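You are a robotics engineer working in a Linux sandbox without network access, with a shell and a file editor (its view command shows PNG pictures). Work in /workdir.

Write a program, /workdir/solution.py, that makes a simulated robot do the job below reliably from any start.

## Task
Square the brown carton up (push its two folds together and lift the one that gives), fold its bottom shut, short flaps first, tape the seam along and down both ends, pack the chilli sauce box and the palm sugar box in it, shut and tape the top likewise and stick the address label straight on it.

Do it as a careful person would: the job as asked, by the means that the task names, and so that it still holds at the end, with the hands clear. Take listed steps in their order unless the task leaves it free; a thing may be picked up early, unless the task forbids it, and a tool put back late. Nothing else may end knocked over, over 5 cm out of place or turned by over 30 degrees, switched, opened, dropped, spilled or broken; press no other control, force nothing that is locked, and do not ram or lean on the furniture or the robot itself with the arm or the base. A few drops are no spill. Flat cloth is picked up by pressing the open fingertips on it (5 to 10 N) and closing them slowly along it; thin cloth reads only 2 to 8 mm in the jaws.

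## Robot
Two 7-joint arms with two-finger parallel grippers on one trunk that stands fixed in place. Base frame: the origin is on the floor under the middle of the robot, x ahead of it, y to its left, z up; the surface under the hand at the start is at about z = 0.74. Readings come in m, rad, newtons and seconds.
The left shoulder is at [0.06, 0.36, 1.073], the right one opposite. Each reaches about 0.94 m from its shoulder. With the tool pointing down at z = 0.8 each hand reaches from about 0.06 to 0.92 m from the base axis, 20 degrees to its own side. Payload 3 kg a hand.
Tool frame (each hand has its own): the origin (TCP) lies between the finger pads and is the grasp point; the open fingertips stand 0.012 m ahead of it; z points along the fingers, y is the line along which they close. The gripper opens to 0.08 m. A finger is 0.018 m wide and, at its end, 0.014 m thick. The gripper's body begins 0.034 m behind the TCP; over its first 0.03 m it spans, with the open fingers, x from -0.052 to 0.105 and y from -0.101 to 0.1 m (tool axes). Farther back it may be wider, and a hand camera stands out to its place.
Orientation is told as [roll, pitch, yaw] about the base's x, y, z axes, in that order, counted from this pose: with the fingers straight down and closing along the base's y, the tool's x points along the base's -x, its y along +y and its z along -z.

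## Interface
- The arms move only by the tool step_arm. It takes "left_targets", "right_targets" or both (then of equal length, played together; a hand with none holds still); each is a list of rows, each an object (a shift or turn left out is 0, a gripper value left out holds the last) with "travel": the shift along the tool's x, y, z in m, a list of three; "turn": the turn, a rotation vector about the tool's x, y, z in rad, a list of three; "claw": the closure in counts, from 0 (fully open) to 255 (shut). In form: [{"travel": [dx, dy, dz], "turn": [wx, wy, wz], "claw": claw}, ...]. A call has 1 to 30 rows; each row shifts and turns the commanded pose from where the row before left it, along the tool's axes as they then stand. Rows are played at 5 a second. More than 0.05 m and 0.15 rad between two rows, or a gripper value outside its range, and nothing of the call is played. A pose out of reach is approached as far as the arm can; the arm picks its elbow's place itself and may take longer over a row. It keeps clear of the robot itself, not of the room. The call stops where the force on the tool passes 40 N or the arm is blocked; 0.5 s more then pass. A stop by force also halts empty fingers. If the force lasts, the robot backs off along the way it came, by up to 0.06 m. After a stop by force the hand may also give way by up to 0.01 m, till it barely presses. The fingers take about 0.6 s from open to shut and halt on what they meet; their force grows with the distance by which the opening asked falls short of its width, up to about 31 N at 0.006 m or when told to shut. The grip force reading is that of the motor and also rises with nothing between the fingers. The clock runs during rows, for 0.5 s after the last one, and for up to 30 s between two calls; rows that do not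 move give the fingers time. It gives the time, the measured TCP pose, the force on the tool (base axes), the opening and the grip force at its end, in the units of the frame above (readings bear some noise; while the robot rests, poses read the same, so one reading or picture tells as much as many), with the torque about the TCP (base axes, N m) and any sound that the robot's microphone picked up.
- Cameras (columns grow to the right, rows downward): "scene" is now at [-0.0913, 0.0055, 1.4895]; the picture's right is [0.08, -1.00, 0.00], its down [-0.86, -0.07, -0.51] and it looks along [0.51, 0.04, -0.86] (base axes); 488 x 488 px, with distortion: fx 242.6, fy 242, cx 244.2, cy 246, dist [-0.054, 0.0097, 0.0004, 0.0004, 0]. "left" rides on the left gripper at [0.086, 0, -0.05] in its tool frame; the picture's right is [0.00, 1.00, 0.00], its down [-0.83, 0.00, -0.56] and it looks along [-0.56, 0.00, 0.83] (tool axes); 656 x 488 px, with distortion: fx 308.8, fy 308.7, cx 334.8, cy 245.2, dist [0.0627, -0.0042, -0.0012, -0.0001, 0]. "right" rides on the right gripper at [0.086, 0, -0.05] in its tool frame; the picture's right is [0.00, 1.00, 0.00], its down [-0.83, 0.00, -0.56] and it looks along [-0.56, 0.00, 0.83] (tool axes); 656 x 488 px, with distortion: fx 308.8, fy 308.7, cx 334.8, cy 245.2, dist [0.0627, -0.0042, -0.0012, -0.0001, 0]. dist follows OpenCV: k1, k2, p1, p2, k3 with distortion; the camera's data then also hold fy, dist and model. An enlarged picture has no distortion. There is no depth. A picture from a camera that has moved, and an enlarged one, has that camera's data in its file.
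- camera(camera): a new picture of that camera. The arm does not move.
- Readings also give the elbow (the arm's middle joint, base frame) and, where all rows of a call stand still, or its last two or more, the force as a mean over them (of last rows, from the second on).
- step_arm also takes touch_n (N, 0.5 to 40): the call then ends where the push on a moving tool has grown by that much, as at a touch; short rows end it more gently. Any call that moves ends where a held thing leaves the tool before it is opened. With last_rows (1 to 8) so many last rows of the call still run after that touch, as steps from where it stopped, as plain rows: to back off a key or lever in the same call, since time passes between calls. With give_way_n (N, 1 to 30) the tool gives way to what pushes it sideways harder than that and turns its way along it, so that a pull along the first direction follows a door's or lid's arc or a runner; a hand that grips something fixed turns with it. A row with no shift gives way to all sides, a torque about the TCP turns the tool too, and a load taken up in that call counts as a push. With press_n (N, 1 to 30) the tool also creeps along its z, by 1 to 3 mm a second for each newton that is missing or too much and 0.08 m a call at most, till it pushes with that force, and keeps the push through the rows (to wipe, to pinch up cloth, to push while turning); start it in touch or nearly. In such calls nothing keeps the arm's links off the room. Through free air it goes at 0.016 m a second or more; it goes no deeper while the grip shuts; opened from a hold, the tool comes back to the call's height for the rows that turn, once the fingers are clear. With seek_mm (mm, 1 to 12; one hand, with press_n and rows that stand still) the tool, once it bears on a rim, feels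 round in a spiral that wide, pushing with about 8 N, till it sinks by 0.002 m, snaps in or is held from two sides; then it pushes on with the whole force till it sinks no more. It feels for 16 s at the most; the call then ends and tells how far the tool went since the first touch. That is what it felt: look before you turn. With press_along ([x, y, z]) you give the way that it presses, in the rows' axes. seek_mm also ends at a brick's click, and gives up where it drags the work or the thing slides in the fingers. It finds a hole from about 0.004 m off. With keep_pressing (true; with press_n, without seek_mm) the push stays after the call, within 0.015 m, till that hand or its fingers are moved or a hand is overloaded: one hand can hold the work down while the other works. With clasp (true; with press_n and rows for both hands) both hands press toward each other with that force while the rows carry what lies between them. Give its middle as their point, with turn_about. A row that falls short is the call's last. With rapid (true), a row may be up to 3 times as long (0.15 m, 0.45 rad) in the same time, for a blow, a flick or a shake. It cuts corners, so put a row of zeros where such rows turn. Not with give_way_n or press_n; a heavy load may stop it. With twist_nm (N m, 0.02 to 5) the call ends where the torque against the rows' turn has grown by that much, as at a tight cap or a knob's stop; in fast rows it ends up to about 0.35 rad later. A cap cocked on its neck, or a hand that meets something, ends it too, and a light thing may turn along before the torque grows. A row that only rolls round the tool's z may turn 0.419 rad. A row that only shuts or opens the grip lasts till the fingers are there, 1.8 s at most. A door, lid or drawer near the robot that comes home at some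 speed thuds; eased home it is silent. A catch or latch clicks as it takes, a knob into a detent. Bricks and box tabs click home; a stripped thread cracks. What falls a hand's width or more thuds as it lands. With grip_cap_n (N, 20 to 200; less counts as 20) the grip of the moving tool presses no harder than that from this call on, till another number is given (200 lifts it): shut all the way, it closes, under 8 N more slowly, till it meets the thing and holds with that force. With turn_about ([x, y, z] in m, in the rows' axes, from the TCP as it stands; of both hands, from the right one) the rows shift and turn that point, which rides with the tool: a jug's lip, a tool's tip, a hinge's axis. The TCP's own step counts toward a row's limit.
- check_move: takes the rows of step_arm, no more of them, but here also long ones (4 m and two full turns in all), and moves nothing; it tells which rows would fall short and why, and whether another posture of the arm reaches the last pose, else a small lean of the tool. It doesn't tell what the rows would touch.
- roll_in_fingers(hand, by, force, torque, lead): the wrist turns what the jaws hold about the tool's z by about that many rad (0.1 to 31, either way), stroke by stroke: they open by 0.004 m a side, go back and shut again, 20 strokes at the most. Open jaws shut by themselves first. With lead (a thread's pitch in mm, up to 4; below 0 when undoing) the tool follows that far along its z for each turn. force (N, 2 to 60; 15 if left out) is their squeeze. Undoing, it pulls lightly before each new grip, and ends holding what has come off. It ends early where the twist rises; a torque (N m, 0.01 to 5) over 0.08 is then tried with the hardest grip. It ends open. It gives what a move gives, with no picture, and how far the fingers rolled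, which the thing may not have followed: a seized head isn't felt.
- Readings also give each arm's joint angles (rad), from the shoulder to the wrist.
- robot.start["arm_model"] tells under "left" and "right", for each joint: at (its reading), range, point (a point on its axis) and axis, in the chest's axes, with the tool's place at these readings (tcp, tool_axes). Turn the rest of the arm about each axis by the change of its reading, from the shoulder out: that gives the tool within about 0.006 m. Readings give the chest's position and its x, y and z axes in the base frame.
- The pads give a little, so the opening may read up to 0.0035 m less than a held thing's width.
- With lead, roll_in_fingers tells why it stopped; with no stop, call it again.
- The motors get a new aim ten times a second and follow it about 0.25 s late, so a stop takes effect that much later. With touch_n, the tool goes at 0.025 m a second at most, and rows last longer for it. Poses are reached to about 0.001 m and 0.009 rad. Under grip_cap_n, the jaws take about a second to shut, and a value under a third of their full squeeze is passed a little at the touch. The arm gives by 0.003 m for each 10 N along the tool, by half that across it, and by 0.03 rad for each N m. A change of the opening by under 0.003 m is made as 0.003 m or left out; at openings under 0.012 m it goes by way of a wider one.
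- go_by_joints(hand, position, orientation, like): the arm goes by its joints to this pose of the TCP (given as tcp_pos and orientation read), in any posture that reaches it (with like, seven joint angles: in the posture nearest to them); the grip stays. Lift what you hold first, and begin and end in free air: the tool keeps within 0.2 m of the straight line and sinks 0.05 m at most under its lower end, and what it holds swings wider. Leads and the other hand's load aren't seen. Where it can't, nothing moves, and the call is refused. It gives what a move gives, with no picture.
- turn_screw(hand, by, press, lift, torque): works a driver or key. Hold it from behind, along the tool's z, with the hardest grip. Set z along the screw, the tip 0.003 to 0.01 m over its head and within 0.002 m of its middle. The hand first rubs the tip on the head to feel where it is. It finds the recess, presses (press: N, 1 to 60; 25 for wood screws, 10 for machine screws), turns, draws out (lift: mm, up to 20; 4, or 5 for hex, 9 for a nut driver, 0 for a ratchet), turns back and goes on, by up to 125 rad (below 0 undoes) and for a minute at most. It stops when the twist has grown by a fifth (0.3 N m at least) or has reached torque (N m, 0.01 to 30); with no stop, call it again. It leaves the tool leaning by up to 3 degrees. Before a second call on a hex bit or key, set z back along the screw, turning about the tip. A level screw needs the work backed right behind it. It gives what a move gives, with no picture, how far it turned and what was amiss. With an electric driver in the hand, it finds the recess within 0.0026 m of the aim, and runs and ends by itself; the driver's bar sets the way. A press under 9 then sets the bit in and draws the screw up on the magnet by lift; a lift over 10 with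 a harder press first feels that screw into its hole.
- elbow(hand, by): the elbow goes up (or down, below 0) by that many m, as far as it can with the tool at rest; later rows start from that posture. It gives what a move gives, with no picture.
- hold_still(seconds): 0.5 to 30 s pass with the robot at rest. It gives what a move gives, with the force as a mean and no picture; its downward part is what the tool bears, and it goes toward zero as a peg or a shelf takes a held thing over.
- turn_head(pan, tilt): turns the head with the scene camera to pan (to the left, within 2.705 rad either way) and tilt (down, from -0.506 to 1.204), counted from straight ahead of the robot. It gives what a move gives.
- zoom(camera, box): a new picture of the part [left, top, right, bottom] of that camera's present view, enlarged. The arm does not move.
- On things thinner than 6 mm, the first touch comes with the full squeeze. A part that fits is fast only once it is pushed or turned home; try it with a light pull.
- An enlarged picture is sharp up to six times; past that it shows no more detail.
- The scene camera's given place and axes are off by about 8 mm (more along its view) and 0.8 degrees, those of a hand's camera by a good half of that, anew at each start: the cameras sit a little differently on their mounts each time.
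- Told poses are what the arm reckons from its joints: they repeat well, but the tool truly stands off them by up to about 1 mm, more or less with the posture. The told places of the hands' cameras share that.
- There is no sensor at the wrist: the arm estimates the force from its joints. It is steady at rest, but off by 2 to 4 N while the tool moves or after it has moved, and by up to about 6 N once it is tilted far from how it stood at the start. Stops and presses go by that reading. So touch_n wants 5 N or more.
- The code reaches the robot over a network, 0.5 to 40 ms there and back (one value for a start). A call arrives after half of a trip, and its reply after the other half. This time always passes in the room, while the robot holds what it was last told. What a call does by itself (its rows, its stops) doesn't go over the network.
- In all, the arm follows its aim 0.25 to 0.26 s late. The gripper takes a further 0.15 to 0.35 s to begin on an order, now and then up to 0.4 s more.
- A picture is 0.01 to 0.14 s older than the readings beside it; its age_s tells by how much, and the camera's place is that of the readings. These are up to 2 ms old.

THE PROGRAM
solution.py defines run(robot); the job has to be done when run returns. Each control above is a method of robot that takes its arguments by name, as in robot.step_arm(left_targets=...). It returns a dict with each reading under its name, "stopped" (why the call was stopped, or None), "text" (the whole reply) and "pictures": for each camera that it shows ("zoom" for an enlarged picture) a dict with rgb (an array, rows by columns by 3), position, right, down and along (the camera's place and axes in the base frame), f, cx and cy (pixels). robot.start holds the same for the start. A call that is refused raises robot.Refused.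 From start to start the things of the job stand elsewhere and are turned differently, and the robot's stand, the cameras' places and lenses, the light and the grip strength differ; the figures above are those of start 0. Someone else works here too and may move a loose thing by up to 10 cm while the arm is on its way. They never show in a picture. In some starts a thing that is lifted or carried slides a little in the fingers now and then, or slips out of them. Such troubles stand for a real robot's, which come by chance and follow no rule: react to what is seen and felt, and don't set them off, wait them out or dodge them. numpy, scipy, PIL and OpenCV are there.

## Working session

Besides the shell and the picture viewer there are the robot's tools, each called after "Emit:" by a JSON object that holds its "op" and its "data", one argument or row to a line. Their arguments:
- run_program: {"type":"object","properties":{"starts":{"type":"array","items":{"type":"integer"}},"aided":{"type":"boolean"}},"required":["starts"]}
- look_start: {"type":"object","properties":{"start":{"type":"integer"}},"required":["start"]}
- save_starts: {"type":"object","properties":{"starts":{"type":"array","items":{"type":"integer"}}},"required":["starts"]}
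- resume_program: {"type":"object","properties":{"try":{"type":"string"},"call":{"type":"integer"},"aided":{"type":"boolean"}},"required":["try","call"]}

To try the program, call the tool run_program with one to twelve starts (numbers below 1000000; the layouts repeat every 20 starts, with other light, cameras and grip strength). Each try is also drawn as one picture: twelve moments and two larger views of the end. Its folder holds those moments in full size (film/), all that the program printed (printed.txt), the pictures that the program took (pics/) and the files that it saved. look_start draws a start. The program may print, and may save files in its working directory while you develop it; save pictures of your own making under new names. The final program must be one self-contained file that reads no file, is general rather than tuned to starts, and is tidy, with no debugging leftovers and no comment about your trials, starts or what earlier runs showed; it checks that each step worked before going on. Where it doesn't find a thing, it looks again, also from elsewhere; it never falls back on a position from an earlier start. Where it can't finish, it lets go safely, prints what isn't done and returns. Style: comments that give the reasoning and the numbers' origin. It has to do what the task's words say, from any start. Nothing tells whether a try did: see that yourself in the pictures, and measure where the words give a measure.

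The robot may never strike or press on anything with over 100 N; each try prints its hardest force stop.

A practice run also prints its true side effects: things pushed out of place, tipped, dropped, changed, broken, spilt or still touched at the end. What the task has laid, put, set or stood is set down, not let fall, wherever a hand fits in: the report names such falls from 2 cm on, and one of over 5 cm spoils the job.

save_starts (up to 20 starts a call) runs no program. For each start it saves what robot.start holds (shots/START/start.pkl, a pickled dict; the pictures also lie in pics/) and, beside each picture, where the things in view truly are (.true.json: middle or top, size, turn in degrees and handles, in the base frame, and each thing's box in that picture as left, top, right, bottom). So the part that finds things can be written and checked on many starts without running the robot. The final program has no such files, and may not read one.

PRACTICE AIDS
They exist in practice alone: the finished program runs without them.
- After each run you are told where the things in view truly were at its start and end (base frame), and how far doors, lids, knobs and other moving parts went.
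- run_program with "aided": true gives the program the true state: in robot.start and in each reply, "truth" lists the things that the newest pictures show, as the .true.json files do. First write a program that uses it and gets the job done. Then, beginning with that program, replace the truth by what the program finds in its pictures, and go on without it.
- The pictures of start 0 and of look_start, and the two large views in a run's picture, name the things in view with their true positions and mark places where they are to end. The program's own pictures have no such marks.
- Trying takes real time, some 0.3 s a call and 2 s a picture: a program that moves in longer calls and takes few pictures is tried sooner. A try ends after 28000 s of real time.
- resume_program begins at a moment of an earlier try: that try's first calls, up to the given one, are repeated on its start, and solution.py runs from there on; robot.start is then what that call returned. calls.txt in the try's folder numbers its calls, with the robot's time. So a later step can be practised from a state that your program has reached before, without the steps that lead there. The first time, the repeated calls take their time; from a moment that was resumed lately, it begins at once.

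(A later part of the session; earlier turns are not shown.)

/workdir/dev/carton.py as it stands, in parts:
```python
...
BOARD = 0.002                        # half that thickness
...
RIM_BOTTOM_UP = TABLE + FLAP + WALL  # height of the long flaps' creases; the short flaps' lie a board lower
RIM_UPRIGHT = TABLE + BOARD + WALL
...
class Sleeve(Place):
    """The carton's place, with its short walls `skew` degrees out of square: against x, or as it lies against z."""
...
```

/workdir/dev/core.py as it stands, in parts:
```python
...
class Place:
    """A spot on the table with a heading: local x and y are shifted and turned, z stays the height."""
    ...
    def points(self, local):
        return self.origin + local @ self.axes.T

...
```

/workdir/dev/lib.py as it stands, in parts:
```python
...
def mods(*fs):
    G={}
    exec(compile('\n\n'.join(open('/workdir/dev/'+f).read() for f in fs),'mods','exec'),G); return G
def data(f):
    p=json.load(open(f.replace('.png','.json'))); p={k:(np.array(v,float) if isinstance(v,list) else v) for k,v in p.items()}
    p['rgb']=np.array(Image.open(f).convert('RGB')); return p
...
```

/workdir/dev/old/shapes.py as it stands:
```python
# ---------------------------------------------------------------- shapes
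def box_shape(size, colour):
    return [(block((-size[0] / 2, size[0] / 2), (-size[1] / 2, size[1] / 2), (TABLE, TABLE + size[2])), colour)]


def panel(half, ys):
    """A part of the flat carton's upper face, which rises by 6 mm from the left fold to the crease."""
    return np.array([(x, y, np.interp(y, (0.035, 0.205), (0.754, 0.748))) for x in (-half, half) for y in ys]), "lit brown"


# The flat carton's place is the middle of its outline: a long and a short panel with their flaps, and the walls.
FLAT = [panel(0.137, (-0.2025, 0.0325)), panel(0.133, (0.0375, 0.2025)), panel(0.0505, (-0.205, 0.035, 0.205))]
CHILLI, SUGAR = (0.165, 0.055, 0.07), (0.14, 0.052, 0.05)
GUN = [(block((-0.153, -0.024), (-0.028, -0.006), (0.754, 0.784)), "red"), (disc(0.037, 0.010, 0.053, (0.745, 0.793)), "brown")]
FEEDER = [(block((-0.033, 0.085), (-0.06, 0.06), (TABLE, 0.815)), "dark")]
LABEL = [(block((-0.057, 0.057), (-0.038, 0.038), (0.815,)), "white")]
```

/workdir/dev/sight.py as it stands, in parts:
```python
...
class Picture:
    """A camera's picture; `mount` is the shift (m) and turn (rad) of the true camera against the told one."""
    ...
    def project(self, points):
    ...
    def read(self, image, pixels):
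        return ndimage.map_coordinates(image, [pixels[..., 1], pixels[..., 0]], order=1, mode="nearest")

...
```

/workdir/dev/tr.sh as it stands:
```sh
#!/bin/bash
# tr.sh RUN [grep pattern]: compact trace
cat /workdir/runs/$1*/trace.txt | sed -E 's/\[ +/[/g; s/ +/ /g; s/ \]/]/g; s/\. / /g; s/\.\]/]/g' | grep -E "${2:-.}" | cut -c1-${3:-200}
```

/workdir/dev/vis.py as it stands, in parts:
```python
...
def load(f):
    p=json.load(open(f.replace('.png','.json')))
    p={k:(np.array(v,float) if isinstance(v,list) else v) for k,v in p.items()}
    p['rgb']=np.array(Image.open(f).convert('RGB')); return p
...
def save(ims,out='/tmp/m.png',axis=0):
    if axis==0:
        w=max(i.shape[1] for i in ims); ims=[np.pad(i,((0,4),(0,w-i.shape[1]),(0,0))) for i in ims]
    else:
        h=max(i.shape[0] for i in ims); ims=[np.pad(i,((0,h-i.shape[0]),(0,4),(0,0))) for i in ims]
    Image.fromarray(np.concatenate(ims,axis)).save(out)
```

```bash
cd /workdir/dev; echo 603; ./tr.sh 112_start603 'pack_box|^41[2-9]|^42[0-2]|grip ' | cut -c1-200 | tail -24; echo 604;  ./tr.sh 112_start604 | tail -14 | cut -c1-190; echo 607; ./tr.sh 112_start607 | tail -14 | cut -c1-230; tail -8 ../runs/112_start604/calls.txt | cut -c1-250
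```

```text
603
# grip 0.0010 43
317 576 step pack_box:1366 l[0.585 -0.091 0.845] F[1 -2 -4] w0.0549 q[0.6 0.7 0.1 1.7 -0.6 0.6 -0.1] 
318 578 step pack_box:1368 l[0.584 -0.091 0.821] F[2 1 -4] w0.0549 q[0.7 0.7 0.1 1.7 -0.6 0.6 -0.1] 
319 580 step pack_box:1373 l[0.584 -0.091 0.823] F[4 1 3] w0.0634 q[0.7 0.7 0.1 1.7 -0.6 0.6 -0.1] 
320 582 step pack_box:1374 l[0.579 -0.092 0.851] F[2 -1 -3] w0.0629 q[0.7 0.7 0.1 1.8 -0.6 0.6 -0.1] 
321 583 step pack_box:1375 l[0.558 -0.098 0.921] F[2 -0 -0] w0.0629 q[0.5 0.6 0.3 1.7 -0.2 0.9 -0.4] 
336 605 step pack_box:1366 l[0.53 -0.105 0.833] F[2 -1 -5] w0.0519 q[0.5 0.7 0.3 1.7 -0.1 0.9 -0.5] 
337 607 step pack_box:1368 l[0.53 -0.104 0.818] F[2 -0 -2] w0.0519 q[0.5 0.7 0.3 1.7 -0.1 0.8 -0.5] stopped in row 7 (left hand): the force on the tool changed by as much as was asked; the commanded p
338 608 step pack_box:1373 l[0.53 -0.104 0.819] F[4 -0 2] w0.0599 q[0.5 0.7 0.3 1.7 -0.1 0.8 -0.5] 
339 610 step pack_box:1374 l[0.534 -0.103 0.848] F[2 -0 -2] w0.0599 q[0.5 0.7 0.3 1.7 -0.1 0.9 -0.5] 
340 610 step pack_box:1375 l[0.556 -0.101 0.921] F[1 0 -0] w0.0599 q[0.5 0.6 0.2 1.7 -0.2 0.9 -0.5] 
# grip -0.0005 43
412 738 step lay_strip roll:1219 r[0.577 -0.199 1.098] F[-2 -1 7] w0.0218 q[-0.3 -0.3 0.7 2.6 0.4 -0.1 -0.3] 
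413 739 step lay_strip roll:1219 r[0.564 -0.15 1.097] F[-0 -4 6] w0.0218 q[-0.5 -0.3 1 2.6 0.4 -0.1 -0.1] heard: rip
414 742 step strip lay_strip:1245 l[0.444 0.326 0.968] F[0 -1 -2] w0.0596 q[0.1 -0.4 -0.2 2.8 0.5 0.7 -1.7] 
415 745 step lay_strip roll:1219 r[0.52 0.017 1.098] F[-2 -2 9] w0.0218 q[-0.7 -0.6 1.5 2.4 0.4 0.1 0.2] heard: rip, rip, rip
416 749 step lay_strip roll:1219 r[0.616 -0.344 1.112] F[-3 2 -4] w0.0218 q[0.2 -0.2 -0.1 2.4 1.1 0.3 -1.1] heard: snap
417 camera strip see_grip:1114 right
# grip 0.0000 43
418 756 step strip put_gun:1158 r[0.586 -0.676 0.947] F[-2 -0 -5] w0.0218 q[0.6 0.8 -1.3 1.9 0.8 1.1 1] 
419 759 step strip put_gun:1158 r[0.534 -0.603 0.775] F[-3 1 3] w0.0218 q[0.4 0.8 -0.9 2.3 2.2 1 0.8] stopped in row 14 (right hand): the force on the tool passed its limit at 40 N (the readings are f
420 zoom :0 scene
421 761 step :0 l[0.444 0.326 0.968] F[2 -0 -1] w0.0797 q[0.1 -0.4 -0.2 2.8 0.5 0.7 -1.7] 
422 762 step withdraw:242 l[0.431 0.328 1.12] F[-0 -1 -2] w0.0797 q[0.1 -0.6 -0.1 2.6 0.3 1.1 -1.5] 
604
570 1013 step take_label:1403 l[0.681 0.104 0.836] F[-5 1 1] w0.0364 q[-0.4 0.8 0.8 2 -2.1 0.7 0.4] 
571 1014 step take_label:1405 l[0.686 0.104 0.84] F[5 1 11] w0.0003 q[-0.4 0.8 0.8 1.9 -2.1 0.7 0.4] 
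572 1014 step take_label:1406 l[0.686 0.104 0.841] F[6 0 10] w0.0003 q[-0.4 0.8 0.8 1.9 -2.1 0.7 0.4] 
573 1020 step take_label:1407 l[0.752 0.104 0.985] F[-3 0 2] w0.0003 q[-0.4 0.9 1.1 1.4 -1 1.2 -0.7] 
574 1024 step lay_label:1413 l[0.596 -0.087 0.944] F[0 0 1] w0.0003 q[-0.5 1.2 1.3 1.9 -1.2 0.6 -1.6] 
575 1028 step lay_label:1414 l[0.589 -0.057 0.876] F[1 -4 10] w0.0003 q[-0.5 1.3 1.2 1.9 -1.4 0.5 -1.6] 
576 1030 step lay_label:1416 l[0.589 -0.058 0.876] F[0 -1 0] w0.0143 q[-0.5 1.3 1.2 1.9 -1.4 0.5 -1.6] 
577 1033 step lay_label:1417 l[0.576 -0.008 0.893] F[-1 -0 2] w0.0143 q[-0.7 1.2 1.2 2.1 -1.3 0.5 -1.6] 
578 1036 step press_label withdraw:242 l[0.498 0.16 1.118] F[-1 -1 0] w0.0143 q[-1.4 1.3 2 2.4 -0.9 1 -1.9] 
579 zoom :0 scene
580 1042 step :0 l[0.42 0.33 1.11] F[-2 0 -0] w0.0798 q[0.1 -0.6 -0 2.6 -0 1.2 0.1] 
581 1044 step withdraw:242 l[0.437 0.255 1.162] F[0 0 1] w0.0798 q[0.1 -0.5 0.1 2.4 0.1 1.3 0.2] 
582 1045 go_b withdraw:243 l[0.42 0.33 1.11] F[-1 1 0] w0.0798 q[0.1 -0.6 -0 2.6 -0 1.2 0.1] 
583 1046 step :0 r[0.45 -0.52 1.14] F[1 1 1] w0.0801 q[-0.3 -0.4 -0 2.3 -0 1.2 -0.4] 
607
137 208 step fold_short_flaps:1040 l[0.492 0.07 0.966] F[-3 3 11] w0.0000 q[-0.5 0 0.9 2.5 1.8 0.8 -2.4] r[0.555 -0.076 0.998] F[1 -6 0] w0.0799 q[-0.7 0.7 1.4 2 -0.7 1.1 -2.4] 
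138 209 step fold_short_flaps:1040 l[0.493 0.067 0.956] F[-0 1 14] w0.0000 q[-0.4 0.1 0.9 2.5 1.8 0.7 -2.5] r[0.552 -0.064 0.991] F[2 -5 1] w0.0799 q[-0.7 0.7 1.4 2 -0.7 1.1 -2.3] 
139 210 step fold_short_flaps:1040 l[0.493 0.063 0.948] F[-1 -3 10] w0.0000 q[-0.4 0.1 0.9 2.5 1.8 0.7 -2.5] r[0.55 -0.056 0.984] F[2 -4 2] w0.0799 q[-0.7 0.7 1.4 2 -0.8 1.1 -2.3] 
140 211 step fold_short_flaps:1040 l[0.494 0.062 0.943] F[-1 1 9] w0.0000 q[-0.4 0.1 0.9 2.5 1.8 0.7 -2.5] r[0.548 -0.05 0.976] F[0 -3 1] w0.0799 q[-0.6 0.7 1.4 2 -0.8 1.1 -2.3] 
141 213 step fold_short_flaps:1040 l[0.494 0.061 0.941] F[-2 -1 8] w0.0000 q[-0.4 0.1 0.9 2.5 1.8 0.7 -2.5] r[0.546 -0.039 0.958] F[1 -3 1] w0.0799 q[-0.6 0.7 1.3 2 -0.8 1.1 -2.3] 
142 214 step fold_short_flaps:1040 l[0.494 0.062 0.939] F[-3 0 2] w0.0000 q[-0.4 0.1 0.9 2.5 1.8 0.7 -2.5] r[0.544 -0.033 0.938] F[1 -3 3] w0.0799 q[-0.5 0.7 1.3 2 -0.8 1 -2.3] 
143 215 step fold_short_flaps:1041 l[0.479 0.12 0.979] F[-2 -0 1] w0.0000 q[-0.5 -0.2 0.8 2.6 1.7 0.9 -2.4] 
144 217 step fold_short_flaps withdraw:242 l[0.449 0.225 1.12] F[-1 -0 1] w0.0000 q[-0.6 -0.6 0.5 2.7 1.4 1.4 -2.1] 
145 220 go_b fold_short_flaps withdraw:243 l[0.42 0.33 1.11] F[-0 -3 0] w0.0000 q[0 -0.6 0 2.6 0 1.2 0.1] 
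146 zoom :0 scene
147 222 step :0 l[0.42 0.33 1.11] F[-0 -3 0] w0.0797 q[0 -0.6 0 2.6 0 1.2 0.1] 
148 222 step :0 r[0.544 -0.032 0.938] F[0 -2 2] w0.0799 q[-0.5 0.7 1.3 2 -0.8 1 -2.3] 
149 225 step withdraw:242 r[0.497 -0.277 1.12] F[1 -1 0] w0.0799 q[-1.6 0.9 2.1 2.3 -0.7 1.5 -2.6] 
150 229 go_b withdraw:243 r[0.45 -0.52 1.141] F[-0 -1 -1] w0.0799 q[-0.4 -0.4 0 2.3 0 1.2 -0.4] 
576 1030.3 s step_arm
577 1033.2 s step_arm
578 1035.5 s step_arm
579 1041.2 s zoom
580 1042.5 s step_arm
581 1043.8 s step_arm
582 1044.9 s go_by_joints
583 1045.6 s step_arm
```

```bash
cd /workdir/dev; cat ikset.py; echo ------; cat margins.py; echo ------; cat kin.py; echo -----; cat lib.py | head -40
```

```text
from lib import *
from kin import ARM
G=mods('core.py','sight.py','shapes.py','plan.py','eyes.py','carton.py','flaps.py','gun.py'); globals().update({k:v for k,v in G.items() if not k.startswith('__')})
L=pickle.load(open('layouts.pkl','rb')); W=pickle.load(open('works.pkl','rb')); np.set_printoptions(precision=2,suppress=True,linewidth=200)
def way2(gun,carton,grip,px,py):
    toe=gun(*GUN_TOE[:2],TABLE+.0005); a=carton.local(toe); way=[]
    for pitch, swing, back, lift in (
            (0, 0, 0, 0), (10, 0, 0.3, 0), (18, 0.03, 0.7, 0), (26, 0.08, 1, 0), (33, 0.15, 1, 0), (40, 0.23, 1, 0), (48, 0.31, 1, 0), (55, 0.4, 1, 0),
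            (62, 0.48, 1, 0), (69, 0.56, 1, 0.001), (76, 0.68, 1, 0.008), (83, 0.82, 1, 0.02), (90, 1, 1, 0.04)):
        axes = rot(Z, gun.yaw + swing * (carton.yaw + 180 - gun.yaw)) @ rot(Y, pitch); s=np.clip((pitch-18)/50,0,1)
        way.append(grip.hand(GUN_TOE, carton(a[0]+back*(px-a[0]),a[1]+s*(py-a[1]),a[2]+lift), axes))
    return way
def roll(carton,rim,pts): return carton.way([Grip().hand(ROLLER, np.array([0, y, rim + 2 * BOARD + z]),np.column_stack([(0, -sin(lean), -cos(lean)), (0, -cos(lean), sin(lean)), -X])) for y,z,lean in pts])
A=ARM['right']
if __name__=='__main__':
  for i in (0,1,2,6,7,10,12,14,17,19):
    gun=Place(*L[i]['gun']); c=Place(*W[i][1]); print(i,gun,c)
    for name,way in [('old',raising_way(gun,c.yaw,Grip()))]+[(p,way2(gun,c,Grip(),*p)) for p in((0.03,-.25),(0.08,-0.28))]:
        q,e=A.ik(*raised(way[0],.25),np.array(GUN_POSTURE),it=60,null=0)
        w,m,out=A.path([raised(way[0],.1)]+way+roll(c,RIM_UPRIGHT,[(-.166,-.04,-30),(-.14,-.04,-62)]),q)
        print('   ',name,'err %.3f'%w,m,'elbow y max %.2f'%max(A.fk(o[1])[2][3][1] for o in out),'zmin %.2f'%min(A.fk(o[1])[2][3][2] for o in out))
------
import re,glob,sys,numpy as np,collections
lo=np.array([-2.86,-1.73,-2.86,0.10,-2.86,-0.58,-3.65]); hi=np.array([2.86,1.73,2.86,3.04,2.86,3.12,2.08])
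D=collections.defaultdict(list)
for pat in sys.argv[1:]:
  for f in glob.glob('/workdir/runs/%s/trace.txt'%pat):
    st=f.split('start')[1].split('/')[0]; step=0
    for l in open(f):
        if l.startswith('# STEP'): step=int(l.split()[2])
        m=re.match(r'\d+ \d+ (?:step|go_b) (.*?) ?(\S+:\d+) [lr]\[',l)
        if not m: continue
        for h,q in re.findall(r' ([lr])\[[^]]*\] F\[[^]]*\] w\S+ q\[([^]]*)\]',l):
            q=np.array(q.split(),float); mg=np.minimum(q-lo,hi-q); D[(m.group(2),h)].append((mg.min(),int(mg.argmin())+1,q[5],st,step))
for k,v in sorted(D.items(),key=lambda kv:int(kv[0][0].split(':')[1])):
    bad=sorted(x for x in v if x[0]<0.35)
    if bad: print(k[0],k[1],'n=%d neg q6 %d'%(len(v),sum(x[2]<0.05 for x in v)),' '.join('%s/%d:q%d %.1f'%(x[3],x[4],x[1],x[0]) for x in bad[:6]))
------
import numpy as np, pickle, sys
sys.path.insert(0,'/workdir/dev')
from base import *
class Arm:
    def __init__(s,m,chest=np.array([0,0,1.073])):
        s.q0=np.array(m['at']); s.lim=np.array(m['range']); s.pt=np.array(m['point'])+chest
        s.ax=np.array([unit(a) for a in m['axis']]); s.tcp=np.array(m['tcp'])+chest; s.R=np.array(m['tool_axes']).T
        u,_,v=np.linalg.svd(s.R); s.R=u@v
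    def fk(s,q):
        R=np.eye(3);t=np.zeros(3);P=[];A=[]
        Rs=Rot.from_rotvec(s.ax*(q-s.q0)[:,None]).as_matrix()
        for i in range(7):
            P.append(R@s.pt[i]+t);A.append(R@s.ax[i])
            t=t+R@(s.pt[i]-Rs[i]@s.pt[i]);R=R@Rs[i]
        return R@s.tcp+t,R@s.R,np.array(P),np.array(A)
    def ik(s,p,R,q,it=30,null=0.1):
        q=q.copy(); mid=s.lim.mean(1); half=(s.lim[:,1]-s.lim[:,0])/2
        for k in range(it):
            p0,Ra,P,A=s.fk(q)
            e=np.r_[p-p0,0.3*Rot.from_matrix(R@Ra.T).as_rotvec()]
            J=np.r_[np.cross(A,p0-P).T,0.3*A.T]
            Ji=J.T@np.linalg.inv(J@J.T+1e-4*np.eye(6))
            u=(q-mid)/half
            g=-null*u**5/half*(k<it-6)*3
            dq=Ji@e+(np.eye(7)-Ji@J)@g
            q=np.clip(q+dq*min(1,0.3/max(1e-9,np.abs(dq).max())),s.lim[:,0],s.lim[:,1])
            if k>8 and np.linalg.norm(e)<1e-4 and np.abs(dq).max()<2e-3: break
        p0,Ra,P,A=s.fk(q)
        return q,np.linalg.norm(p-p0)+0.3*Rot.from_matrix(R@Ra.T).magnitude()
    def margin(s,q): return np.minimum(q-s.lim[:,0],s.lim[:,1]-q)
    def path(s,way,q=None,verbose=False):
        q=s.q0.copy() if q is None else q; p0,Ra,_,_=s.fk(q); worst=0; mm=np.ones(7)*9; out=[]
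        for p,R in [w[:2] for w in way]:
            rv=Rot.from_matrix(Ra.T@R).as_rotvec(); n=int(max(np.linalg.norm(p-p0)/0.06,np.linalg.norm(rv)/0.25))+1; w=0
            for j in range(1,n+1):
                q,e=s.ik(p0+(p-p0)*j/n,Ra@Rot.from_rotvec(rv*j/n).as_matrix(),q); w=max(w,e); mm=np.minimum(mm,s.margin(q))
            p0,Ra=p,R; out.append((w,q.copy())); worst=max(worst,w)
            if verbose: print('  p',np.round(p,3),'err %.3f'%w,'q',np.round(q,2),'elbow',np.round(s.fk(q)[2][3],2))
        return worst,mm,out
D=pickle.load(open('/workdir/shots/4/start.pkl','rb'))
ARM={h:Arm(D['arm_model'][h]) for h in('left','right')}
-----
import json,glob,pickle,sys,time
import numpy as np, cv2
from PIL import Image
def mods(*fs):
    G={}
    exec(compile('\n\n'.join(open('/workdir/dev/'+f).read() for f in fs),'mods','exec'),G); return G
def data(f):
    p=json.load(open(f.replace('.png','.json'))); p={k:(np.array(v,float) if isinstance(v,list) else v) for k,v in p.items()}
    p['rgb']=np.array(Image.open(f).convert('RGB')); return p
def things(pat): return {t['name']:t for f in sorted(glob.glob(pat))[::-1] for t in json.load(open(f))['things']}
def tile(ims,cols,out='/tmp/m.png'):
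    h=max(i.shape[0] for i in ims); w=max(i.shape[1] for i in ims); ims=[np.pad(i,((0,h-i.shape[0]),(0,w-i.shape[1]),(0,0))) for i in ims]
    ims+=[ims[0]*0]*(-len(ims)%cols); Image.fromarray(np.vstack([np.hstack(ims[i:i+cols]) for i in range(0,len(ims),cols)])).save(out)
def draw(G,d,pic,shape,place,k=1,im=None,reach=0.004):
    if im is None: im=cv2.resize(d['rgb'],None,fx=k,fy=k,interpolation=cv2.INTER_CUBIC)
    P,_,_=G['outline'](pic,shape,place); e=G['Edges'](pic,shape,place,reach)
    for px,c in((pic.project(place.points(P)),(0,255,255)),(e.pixels,(255,0,255))):
        for u in px: cv2.circle(im,tuple(int(v) for v in ((u+.5)*k-.5)*16),12,c,-1,cv2.LINE_AA,4)
    return im
```

```bash
cd /workdir/dev; sed -i 's/bad=sorted(x for x in v if x\[0\]<0.35)/bad=sorted(x for x in v if x[0]<0.2 or (x[1]==4 and x[0]<0.7 and x[5]<1))/; s/q\[5\],st,step))/q[5],st,step,q[3]))/' margins.py; python3 margins.py '112_*' | cut -c1-200; python3 - <<'E'
import pickle
W=pickle.load(open('/workdir/dev/works.pkl','rb'))
print([(i,tuple(round(float(v),2) for v in W[i][1])) for i in range(20)])
E
grep -h '^# work' ../runs/112_*/trace.txt ../runs/104_*/trace.txt | sort | uniq | awk '{print $3,$4,$5}' | tr '\n' ' '
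```

```text
withdraw:242 l n=222 neg q6 3 512/1:q2 0.0 512/4:q6 0.1 617/1:q2 0.1 600/2:q4 0.1 512/2:q4 0.1 600/7:q4 0.1
withdraw:242 r n=235 neg q6 0 613/8:q7 0.1 512/8:q7 0.1 512/8:q7 0.1 512/8:q7 0.1 512/8:q7 0.1 512/8:q7 0.1
look_down:664 r n=31 neg q6 0 512/0:q4 0.0
slide_flat:819 l n=33 neg q6 5 600/0:q7 0.2
open_sleeve:879 l n=154 neg q6 44 512/1:q6 0.1 512/1:q6 0.1 512/1:q6 0.2 600/1:q6 0.2 600/1:q6 0.2
level_hands:902 l n=20 neg q6 0 512/4:q4 0.1 600/4:q4 0.1
tip_over:914 l n=145 neg q6 0 512/4:q4 0.1 600/4:q4 0.1 617/4:q5 0.2 617/4:q5 0.2 617/4:q5 0.2 617/4:q5 0.2
swivel:958 l n=47 neg q6 0 600/8:q1 0.2 601/8:q1 0.2 604/3:q1 0.2
swivel:958 r n=47 neg q6 0 512/3:q4 0.0 512/3:q4 0.1 600/3:q4 0.1 600/3:q4 0.1
swivel:959 l n=47 neg q6 0 600/8:q1 0.2 601/8:q1 0.2 613/8:q1 0.2 603/3:q1 0.2 604/3:q1 0.2
swivel:959 r n=47 neg q6 0 600/3:q4 0.1 512/3:q4 0.1
swivel:961 l n=47 neg q6 0 613/8:q1 0.1 600/8:q1 0.2 601/8:q1 0.2
swivel:963 l n=47 neg q6 3 601/8:q1 0.2 613/8:q1 0.2 600/8:q1 0.2
swivel:964 l n=47 neg q6 0 600/8:q1 0.1
spread:1013 r n=20 neg q6 0 606/1:q4 0.4
bear_down:1025 l n=135 neg q6 0 617/7:q7 0.1 617/7:q7 0.1 617/2:q7 0.2 617/2:q7 0.2 617/2:q7 0.2 617/2:q7 0.2
fold_short_flaps:1038 l n=19 neg q6 0 512/2:q4 0.0 512/7:q4 0.0
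fold_short_flaps:1040 l n=152 neg q6 0 617/7:q5 0.2 617/7:q5 0.2 617/7:q5 0.2 617/7:q5 0.2 617/7:q5 0.2 512/7:q5 0.2
fold_short_flaps:1041 l n=19 neg q6 0 512/2:q4 0.1
fold_near_flap:1054 l n=18 neg q6 0 512/7:q7 -0.0 600/7:q7 0.1 617/7:q7 0.1 512/2:q7 0.2 616/7:q7 0.2
fold_near_flap:1056 l n=99 neg q6 0 617/7:q7 0.2 512/7:q7 0.2
fold_near_flap:1059 l n=36 neg q6 0 512/2:q7 0.1 617/7:q7 0.1 512/2:q7 0.2 600/2:q7 0.2 616/2:q7 0.2 617/7:q7 0.2
fold_far_flap:1071 l n=18 neg q6 0 617/7:q7 0.1 616/2:q7 0.2 512/2:q7 0.2 617/2:q7 0.2 616/7:q7 0.2 512/7:q7 0.2
lay_strip:1245 l n=32 neg q6 0 512/8:q2 0.0 512/8:q2 0.0 512/8:q2 0.0 512/8:q2 0.0 512/8:q2 0.0 512/8:q2 0.0
[(0, (0.45, -0.08, 15.0)), (1, (0.52, -0.08, 15.0)), (2, (0.59, -0.08, 15.0)), (3, (0.56, -0.08, 15.0)), (4, (0.55, -0.08, 15.0)), (5, (0.55, -0.08, 15.0)), (6, (0.6, -0.09, 20.0)), (7, (0.5, -0.04, 15.0)), (8, (0.5, -0.04, 15.0)), (9, (0.49, -0.08, 15.0)), (10, (0.53, -0.08, 15.0)), (11, (0.55, -0.08, 15.0)), (12, (0.43, -0.08, 15.0)), (13, (0.49, -0.08, 15.0)), (14, (0.5, -0.08, 15.0)), (15, (0.53, -0.08, 15.0)), (16, (0.49, -0.09, 20.0)), (17, (0.48, -0.16, 20.0)), (18, (0.45, -0.08, 15.0)), (19, (0.46, -0.23, 20.0))]
(0.4510, -0.0900, 20.0 (0.4510, -0.1000, 15.0 (0.4510, -0.2400, 20.0 (0.4660, -0.0800, 15.0 (0.5010, -0.0400, 15.0 (0.5030, -0.0400, 15.0 (0.5030, -0.0800, 15.0 (0.5030, -0.1100, 20.0 (0.5050, -0.0800, 15.0 (0.5050, -0.0900, 15.0 (0.5050, -0.1100, 20.0 (0.5050, -0.2100, 20.0 (0.5510, -0.0800, 15.0 (0.5530, -0.0800, 15.0 (0.5550, -0.0800, 15.0 (0.5550, -0.1700, 15.0 (0.5930, -0.0800, 15.0 (0.6010, -0.0800, 20.0 
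```

```bash
cd /workdir/dev; cat tapeset.py; cd ..; python3 -c "
from PIL import Image
im=Image.open('runs/112_start617/pics/777_right.png').crop((190,170,480,420)).resize((1160,1000),Image.BICUBIC); im.save('/tmp/m.png')"
```

```text
from lib import *
import re
G=mods('core.py','sight.py','shapes.py','plan.py','eyes.py','carton.py'); globals().update({k:v for k,v in G.items() if not k.startswith('__')})
np.set_printoptions(precision=2,suppress=True,linewidth=200)
ims=[]
for run in sys.argv[1:]:
  for d in sorted(glob.glob('/workdir/runs/'+run+'*')):
    if not glob.glob(d+'/state1.pkl'): continue
    S=pickle.load(open(d+'/state1.pkl','rb')); pics=sorted(glob.glob(d+'/pics/*_right.png'))[1:]; k=0; C=None; rim=RIM_BOTTOM_UP
    for l in open(d+'/trace.txt'):
        m=re.match(r'# locate .*\((.*), (.*), (.*) deg\).*skew (\S+)',l)
        if m: v=list(map(float,m.groups())); C=Sleeve(Place(*v[:3]),v[3])
        if l.startswith('# STEP 5'): rim=RIM_UPRIGHT
        if re.match(r'\d+ camera.* right',l):
            f=pics[k]; k+=1
            if 'tape_lies' in l:
                D=data(f); P=Picture(D,S['mounts']['right'])
                def prof(line):
                    a=np.array([[(x,y,z) for x in(-0.045,-0.011,0.011,0.045)] for y,z in line]); return P.read(P.chroma.sum(2),P.project(C.points(a)))@(-.5,.5,.5,-.5)
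                w=prof([(-0.124,rim-z) for z in np.arange(0.004,0.08,0.004)]); t=prof([(y,rim+BOARD) for y in np.arange(-0.115,0.12,0.01)])
                s=lambda w:''.join('#' if abs(x)>.2 else '+' if abs(x)>.12 else '.' for x in w)
                print(d[-8:],f[-13:-10],'top' if rim<.9 else 'bot',s(w),4*np.argmin(np.abs(w[1:])>.12)+4,s(t)); ims.append(cv2.resize(D['rgb'][100:,150:520],None,fx=.7,fy=.7))
tile(ims,6)
```

View /tmp/m.png

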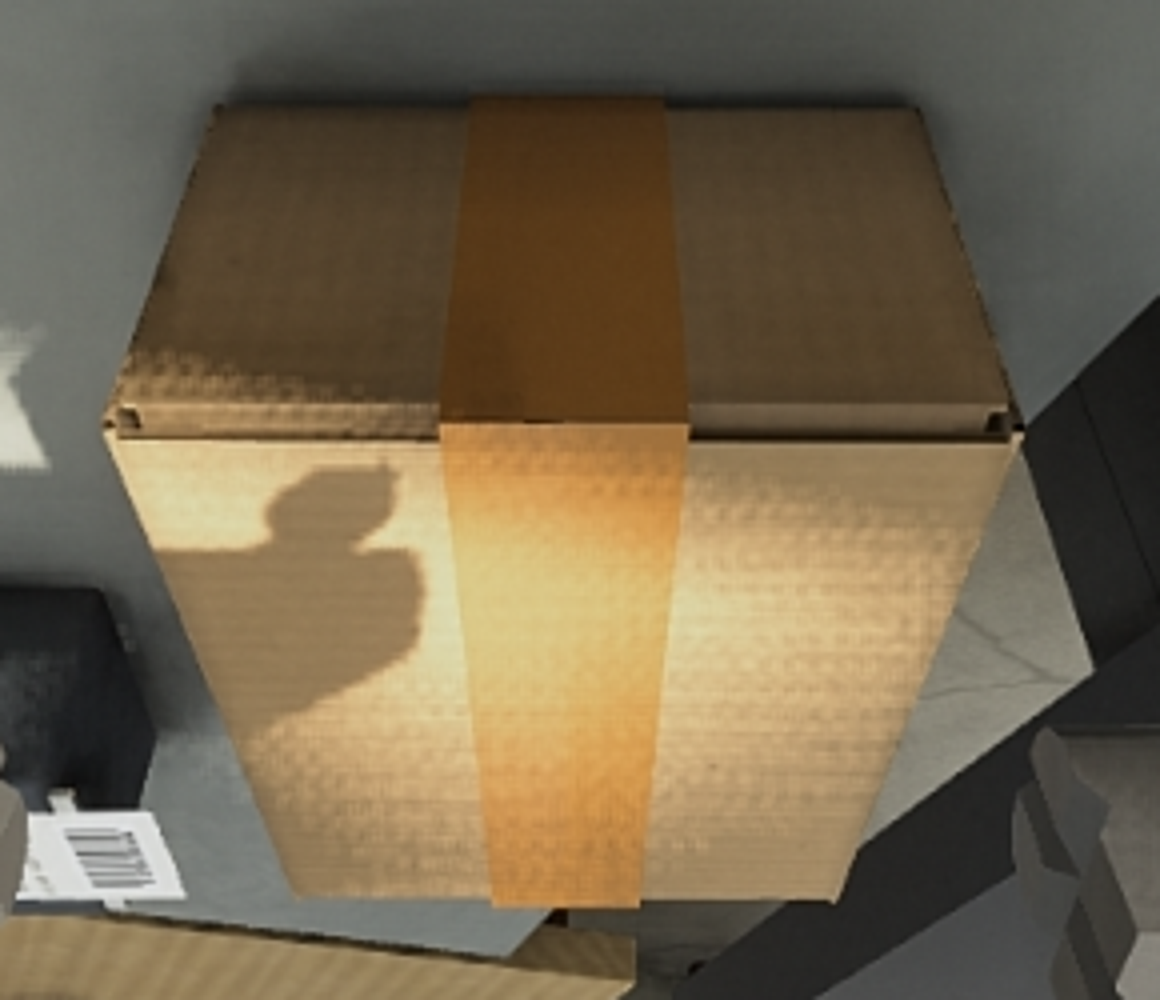

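```bash
cd /workdir/dev; cat > tapeset2.py <<'E'
from lib import *
import re
G=mods('core.py','sight.py','shapes.py','plan.py','eyes.py','carton.py'); globals().update({k:v for k,v in G.items() if not k.startswith('__')})
np.set_printoptions(precision=2,suppress=True,linewidth=200)
for run in sys.argv[1:]:
  for d in sorted(glob.glob('/workdir/runs/'+run+'*')):
    if not glob.glob(d+'/state1.pkl'): continue
    S=pickle.load(open(d+'/state1.pkl','rb')); pics=sorted(glob.glob(d+'/pics/*_right.png'))[1:]; k=0; C=None; rim=RIM_BOTTOM_UP; out=[]
    for l in open(d+'/trace.txt'):
        m=re.match(r'# locate .*\((.*), (.*), (.*) deg\).*skew (\S+)',l)
        if m: v=list(map(float,m.groups())); C=Sleeve(Place(*v[:3]),v[3])
        if l.startswith('# STEP 5'): rim=RIM_UPRIGHT
        if re.match(r'\d+ camera.* right',l):
            f=pics[k]; k+=1
            if 'tape_lies' in l:
                P=Picture(data(f),S['mounts']['right'])
                line=[(-0.124,rim-z) for z in (0.028,0.02,0.012)]+[(y,rim+BOARD) for y in np.arange(-0.11,0.105,0.01)]
                a=np.array([[(x,y,z) for x in(-0.033,-0.015,0.015,0.033)] for y,z in line]); v=P.read(P.chroma.sum(2),P.project(C.points(a)))
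                e=np.maximum(v[:,1]-v[:,0],v[:,2]-v[:,3]); m=(v@(-.5,.5,.5,-.5))
                a=np.array([[(x,y,z) for x in(-0.045,-0.011,0.011,0.045)] for y,z in line]); o=np.abs(P.read(P.chroma.sum(2),P.project(C.points(a)))@(-.5,.5,.5,-.5))
                bad=(o<0.12).sum()
                out.append('%.2f/%.2f/%.2f'%(o.min(),m.min(),e.min())+('' if not bad else '(n%d max %.2f/%.2f)'%(bad,m[o<.12].max(),e[o<.12].max())))
    if out: print(d[-8:],*out[:6])
E
python3 tapeset2.py 104_ 112_
```

```text
start400 0.00/-0.04/-0.01(n25 max 0.00/0.01) 0.00/-0.01/-0.01(n25 max 0.03/0.05) 0.34/0.33/0.33 0.36/0.33/0.34 0.40/0.41/0.41 0.31/0.30/0.31
start410 0.35/0.34/0.38 0.37/0.33/0.34 0.37/0.37/0.41 0.33/0.31/0.34
start411 0.33/0.35/0.41 0.38/0.37/0.37 0.24/0.25/0.30 0.25/0.24/0.26
start414 0.40/0.41/0.46 0.42/0.39/0.43 0.48/0.48/0.49 0.39/0.34/0.35
start418 0.46/0.47/0.49 0.00/-0.00/0.01(n3 max 0.01/0.04) 0.38/0.34/0.34 0.39/0.41/0.45 0.27/0.26/0.28
start419 0.33/0.35/0.38 0.27/0.19/0.26 0.29/0.31/0.35 0.25/0.16/0.18
start505 0.38/0.39/0.40 0.42/0.41/0.41 0.42/0.42/0.42 0.37/0.35/0.37
start508 0.39/0.41/0.41 0.24/0.23/0.27 0.39/0.41/0.41 0.16/0.14/0.19
start515 0.33/0.34/0.39 0.41/0.37/0.41 0.37/0.37/0.42 0.30/0.28/0.29
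start516 0.35/0.35/0.40 0.43/0.37/0.42 0.39/0.40/0.44 0.39/0.35/0.38
start512 0.35/0.36/0.37 0.43/0.39/0.41 0.00/-0.01/-0.01(n14 max 0.00/0.01) 0.00/-0.01/-0.01(n14 max 0.00/0.01) 0.00/-0.01/-0.01(n14 max 0.00/0.01) 0.00/-0.01/-0.01(n14 max -0.00/0.00)
start600 0.44/0.46/0.49 0.41/0.38/0.38 0.37/0.39/0.43 0.40/0.32/0.34
start601 0.47/0.46/0.48 0.42/0.37/0.39 0.41/0.43/0.44 0.34/0.26/0.35
start602 0.45/0.45/0.47 0.33/0.35/0.38 0.31/0.32/0.33 0.22/0.20/0.26
start603 0.26/0.29/0.34 0.38/0.32/0.39
start604 0.00/-0.05/-0.04(n24 max 0.02/0.03) 0.31/0.31/0.38 0.36/0.30/0.35 0.28/0.29/0.35 0.32/0.27/0.27
start613 0.00/-0.02/-0.02(n25 max 0.01/0.08) 0.00/-0.02/-0.02(n25 max 0.04/0.09) 0.49/0.49/0.52 0.00/0.00/0.01(n3 max 0.01/0.01) 0.55/0.51/0.52 0.45/0.47/0.51
start616 0.42/0.42/0.45 0.41/0.40/0.40 0.42/0.42/0.46 0.38/0.34/0.34
start617 0.29/0.29/0.36 0.34/0.31/0.32 0.04/0.05/0.19(n5 max 0.22/0.27) 0.04/0.04/0.18(n5 max 0.22/0.26) 0.04/0.06/0.20(n5 max 0.22/0.27) 0.04/0.06/0.19(n5 max 0.21/0.27)
```

```bash
cd /workdir/dev; for d in ../runs/112_*; do echo -n "${d: -3} "; grep -E 'pack_box:13(66|68|73) l' $d/trace.txt | sed -E 's/.*:13(..) l\[ *[-0-9.]+ +[-0-9.]+ +([0-9.]+) *\] F\[([^]]*)\] w[^]]*\] *(s?).*/\1:\2[\3]\4/; s/\.  */ /g; s/\.\]/]/; s/  */ /g' | tr '\n' ' '; echo; done; for d in ../runs/112_*; do echo -n "${d: -3} "; grep -E 'put_gun:1158' $d/trace.txt | sed -E 's/.* r\[ *[-0-9.]+ +[-0-9.]+ +([0-9.]+) *\] F\[([^]]*)\] w[^]]*\] *(s?).*/\1[\2]\3/; s/\.  */ /g; s/\.\]/]/; s/  */ /g' | grep '^0.7' | tr '\n' ' '; echo; done
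```

```text
509 
512 66:0.848[ 2 -2 -8] 68:0.823[ 0 -2 -7] 73:0.824[ 2 2 -0] 66:0.832[-1 -2 -4] 68:0.81[ 0 -1 -3]s 73:0.811[-0 -1 2] 
600 66:0.844[-3 -1 -4] 68:0.824[-0 -3 -6]s 73:0.824[-1 -2 2] 66:0.833[-4 0 -5] 68:0.811[ 2 1 -4]s 73:0.812[1 2 1] 
601 66:0.845[ 1 0 -3] 68:0.821[ 0 2 -4] 73:0.822[3 0 2] 66:0.832[-0 1 -4] 68:0.813[ 5 -1 -0]s 73:0.814[2 0 3] 
602 66:0.846[ 2 0 -5] 68:0.821[ 1 1 -4] 73:0.823[3 1 2] 66:0.831[ 1 -0 -3] 68:0.808[-0 0 2] 73:0.81[2 0 4] 
603 66:0.845[ 1 -2 -4] 68:0.821[ 2 1 -4] 73:0.823[4 1 3] 66:0.833[ 2 -1 -5] 68:0.818[ 2 -0 -2]s 73:0.819[ 4 -0 2] 
604 66:0.845[-2 1 -5] 68:0.818[ 0 1 -5] 73:0.821[1 2 2] 66:0.834[-0 1 -0] 68:0.811[ 0 -0 4] 73:0.812[ 1 -1 6] 
606 
607 
613 66:0.843[-0 -2 -5] 68:0.819[ 2 -3 -5] 73:0.819[ 3 -2 2] 66:1.021[ 1 -1 0]s 66:0.833[ 1 -0 -2] 68:0.81[ 2 -1 2] 73:0.812[ 2 -1 2] 
616 66:0.842[ 0 -0 -6] 68:0.818[ 0 0 -4] 73:0.819[ 3 -1 3] 66:0.832[-1 -0 -3] 68:0.81[ 3 -1 0]s 73:0.811[2 1 3] 
617 66:0.846[ 2 -2 -6] 68:0.821[ 1 0 -5] 73:0.822[ 4 -0 1] 66:0.835[-1 1 -4] 68:0.818[ 2 3 -3]s 73:0.819[3 1 1] 
509 
512 0.775[ 2 -2 2] 0.776[-1 -2 -1] 0.774[ 1 -1 3] 0.775[-1 -2 2] 0.775[-0 -1 2] 0.775[-2 -0 5] 0.775[ 1 -0 3] 0.774[-1 -1 2] 0.775[ 1 -1 1] 0.775[-1 -0 4] 
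600 0.775[-0 0 1] 0.775[0 0 3] 
601 0.774[-2 0 5] 0.775[-2 -2 0] 0.774[-1 1 3] 0.774[-3 -0 1] 
602 0.775[-1 0 4] 0.774[-2 0 3] 0.774[-1 -0 5] 0.774[-1 1 2] 
603 0.775[-4 -0 1] 0.775[-2 0 2] 0.775[-3 1 3]s 
604 0.774[-3 3 4] 0.774[-1 3 2] 0.775[-0 4 5] 0.775[-1 2 1] 
606 
607 
613 0.774[-2 -1 1] 0.774[-1 -1 0] 0.773[-2 -1 -1] 0.774[-0 0 1] 
616 0.774[-3 -1 2] 0.775[-0 -2 0] 0.775[-1 -4 2] 0.774[-2 -2 1] 
617 0.774[-2 1 4] 0.774[-3 3 3] 0.774[1 3 3] 0.774[-2 2 4] 0.775[-0 2 6] 0.775[-2 3 5] 0.775[-1 2 3] 0.775[-2 1 4] 0.775[-2 3 3] 0.775[-1 1 3] 
```

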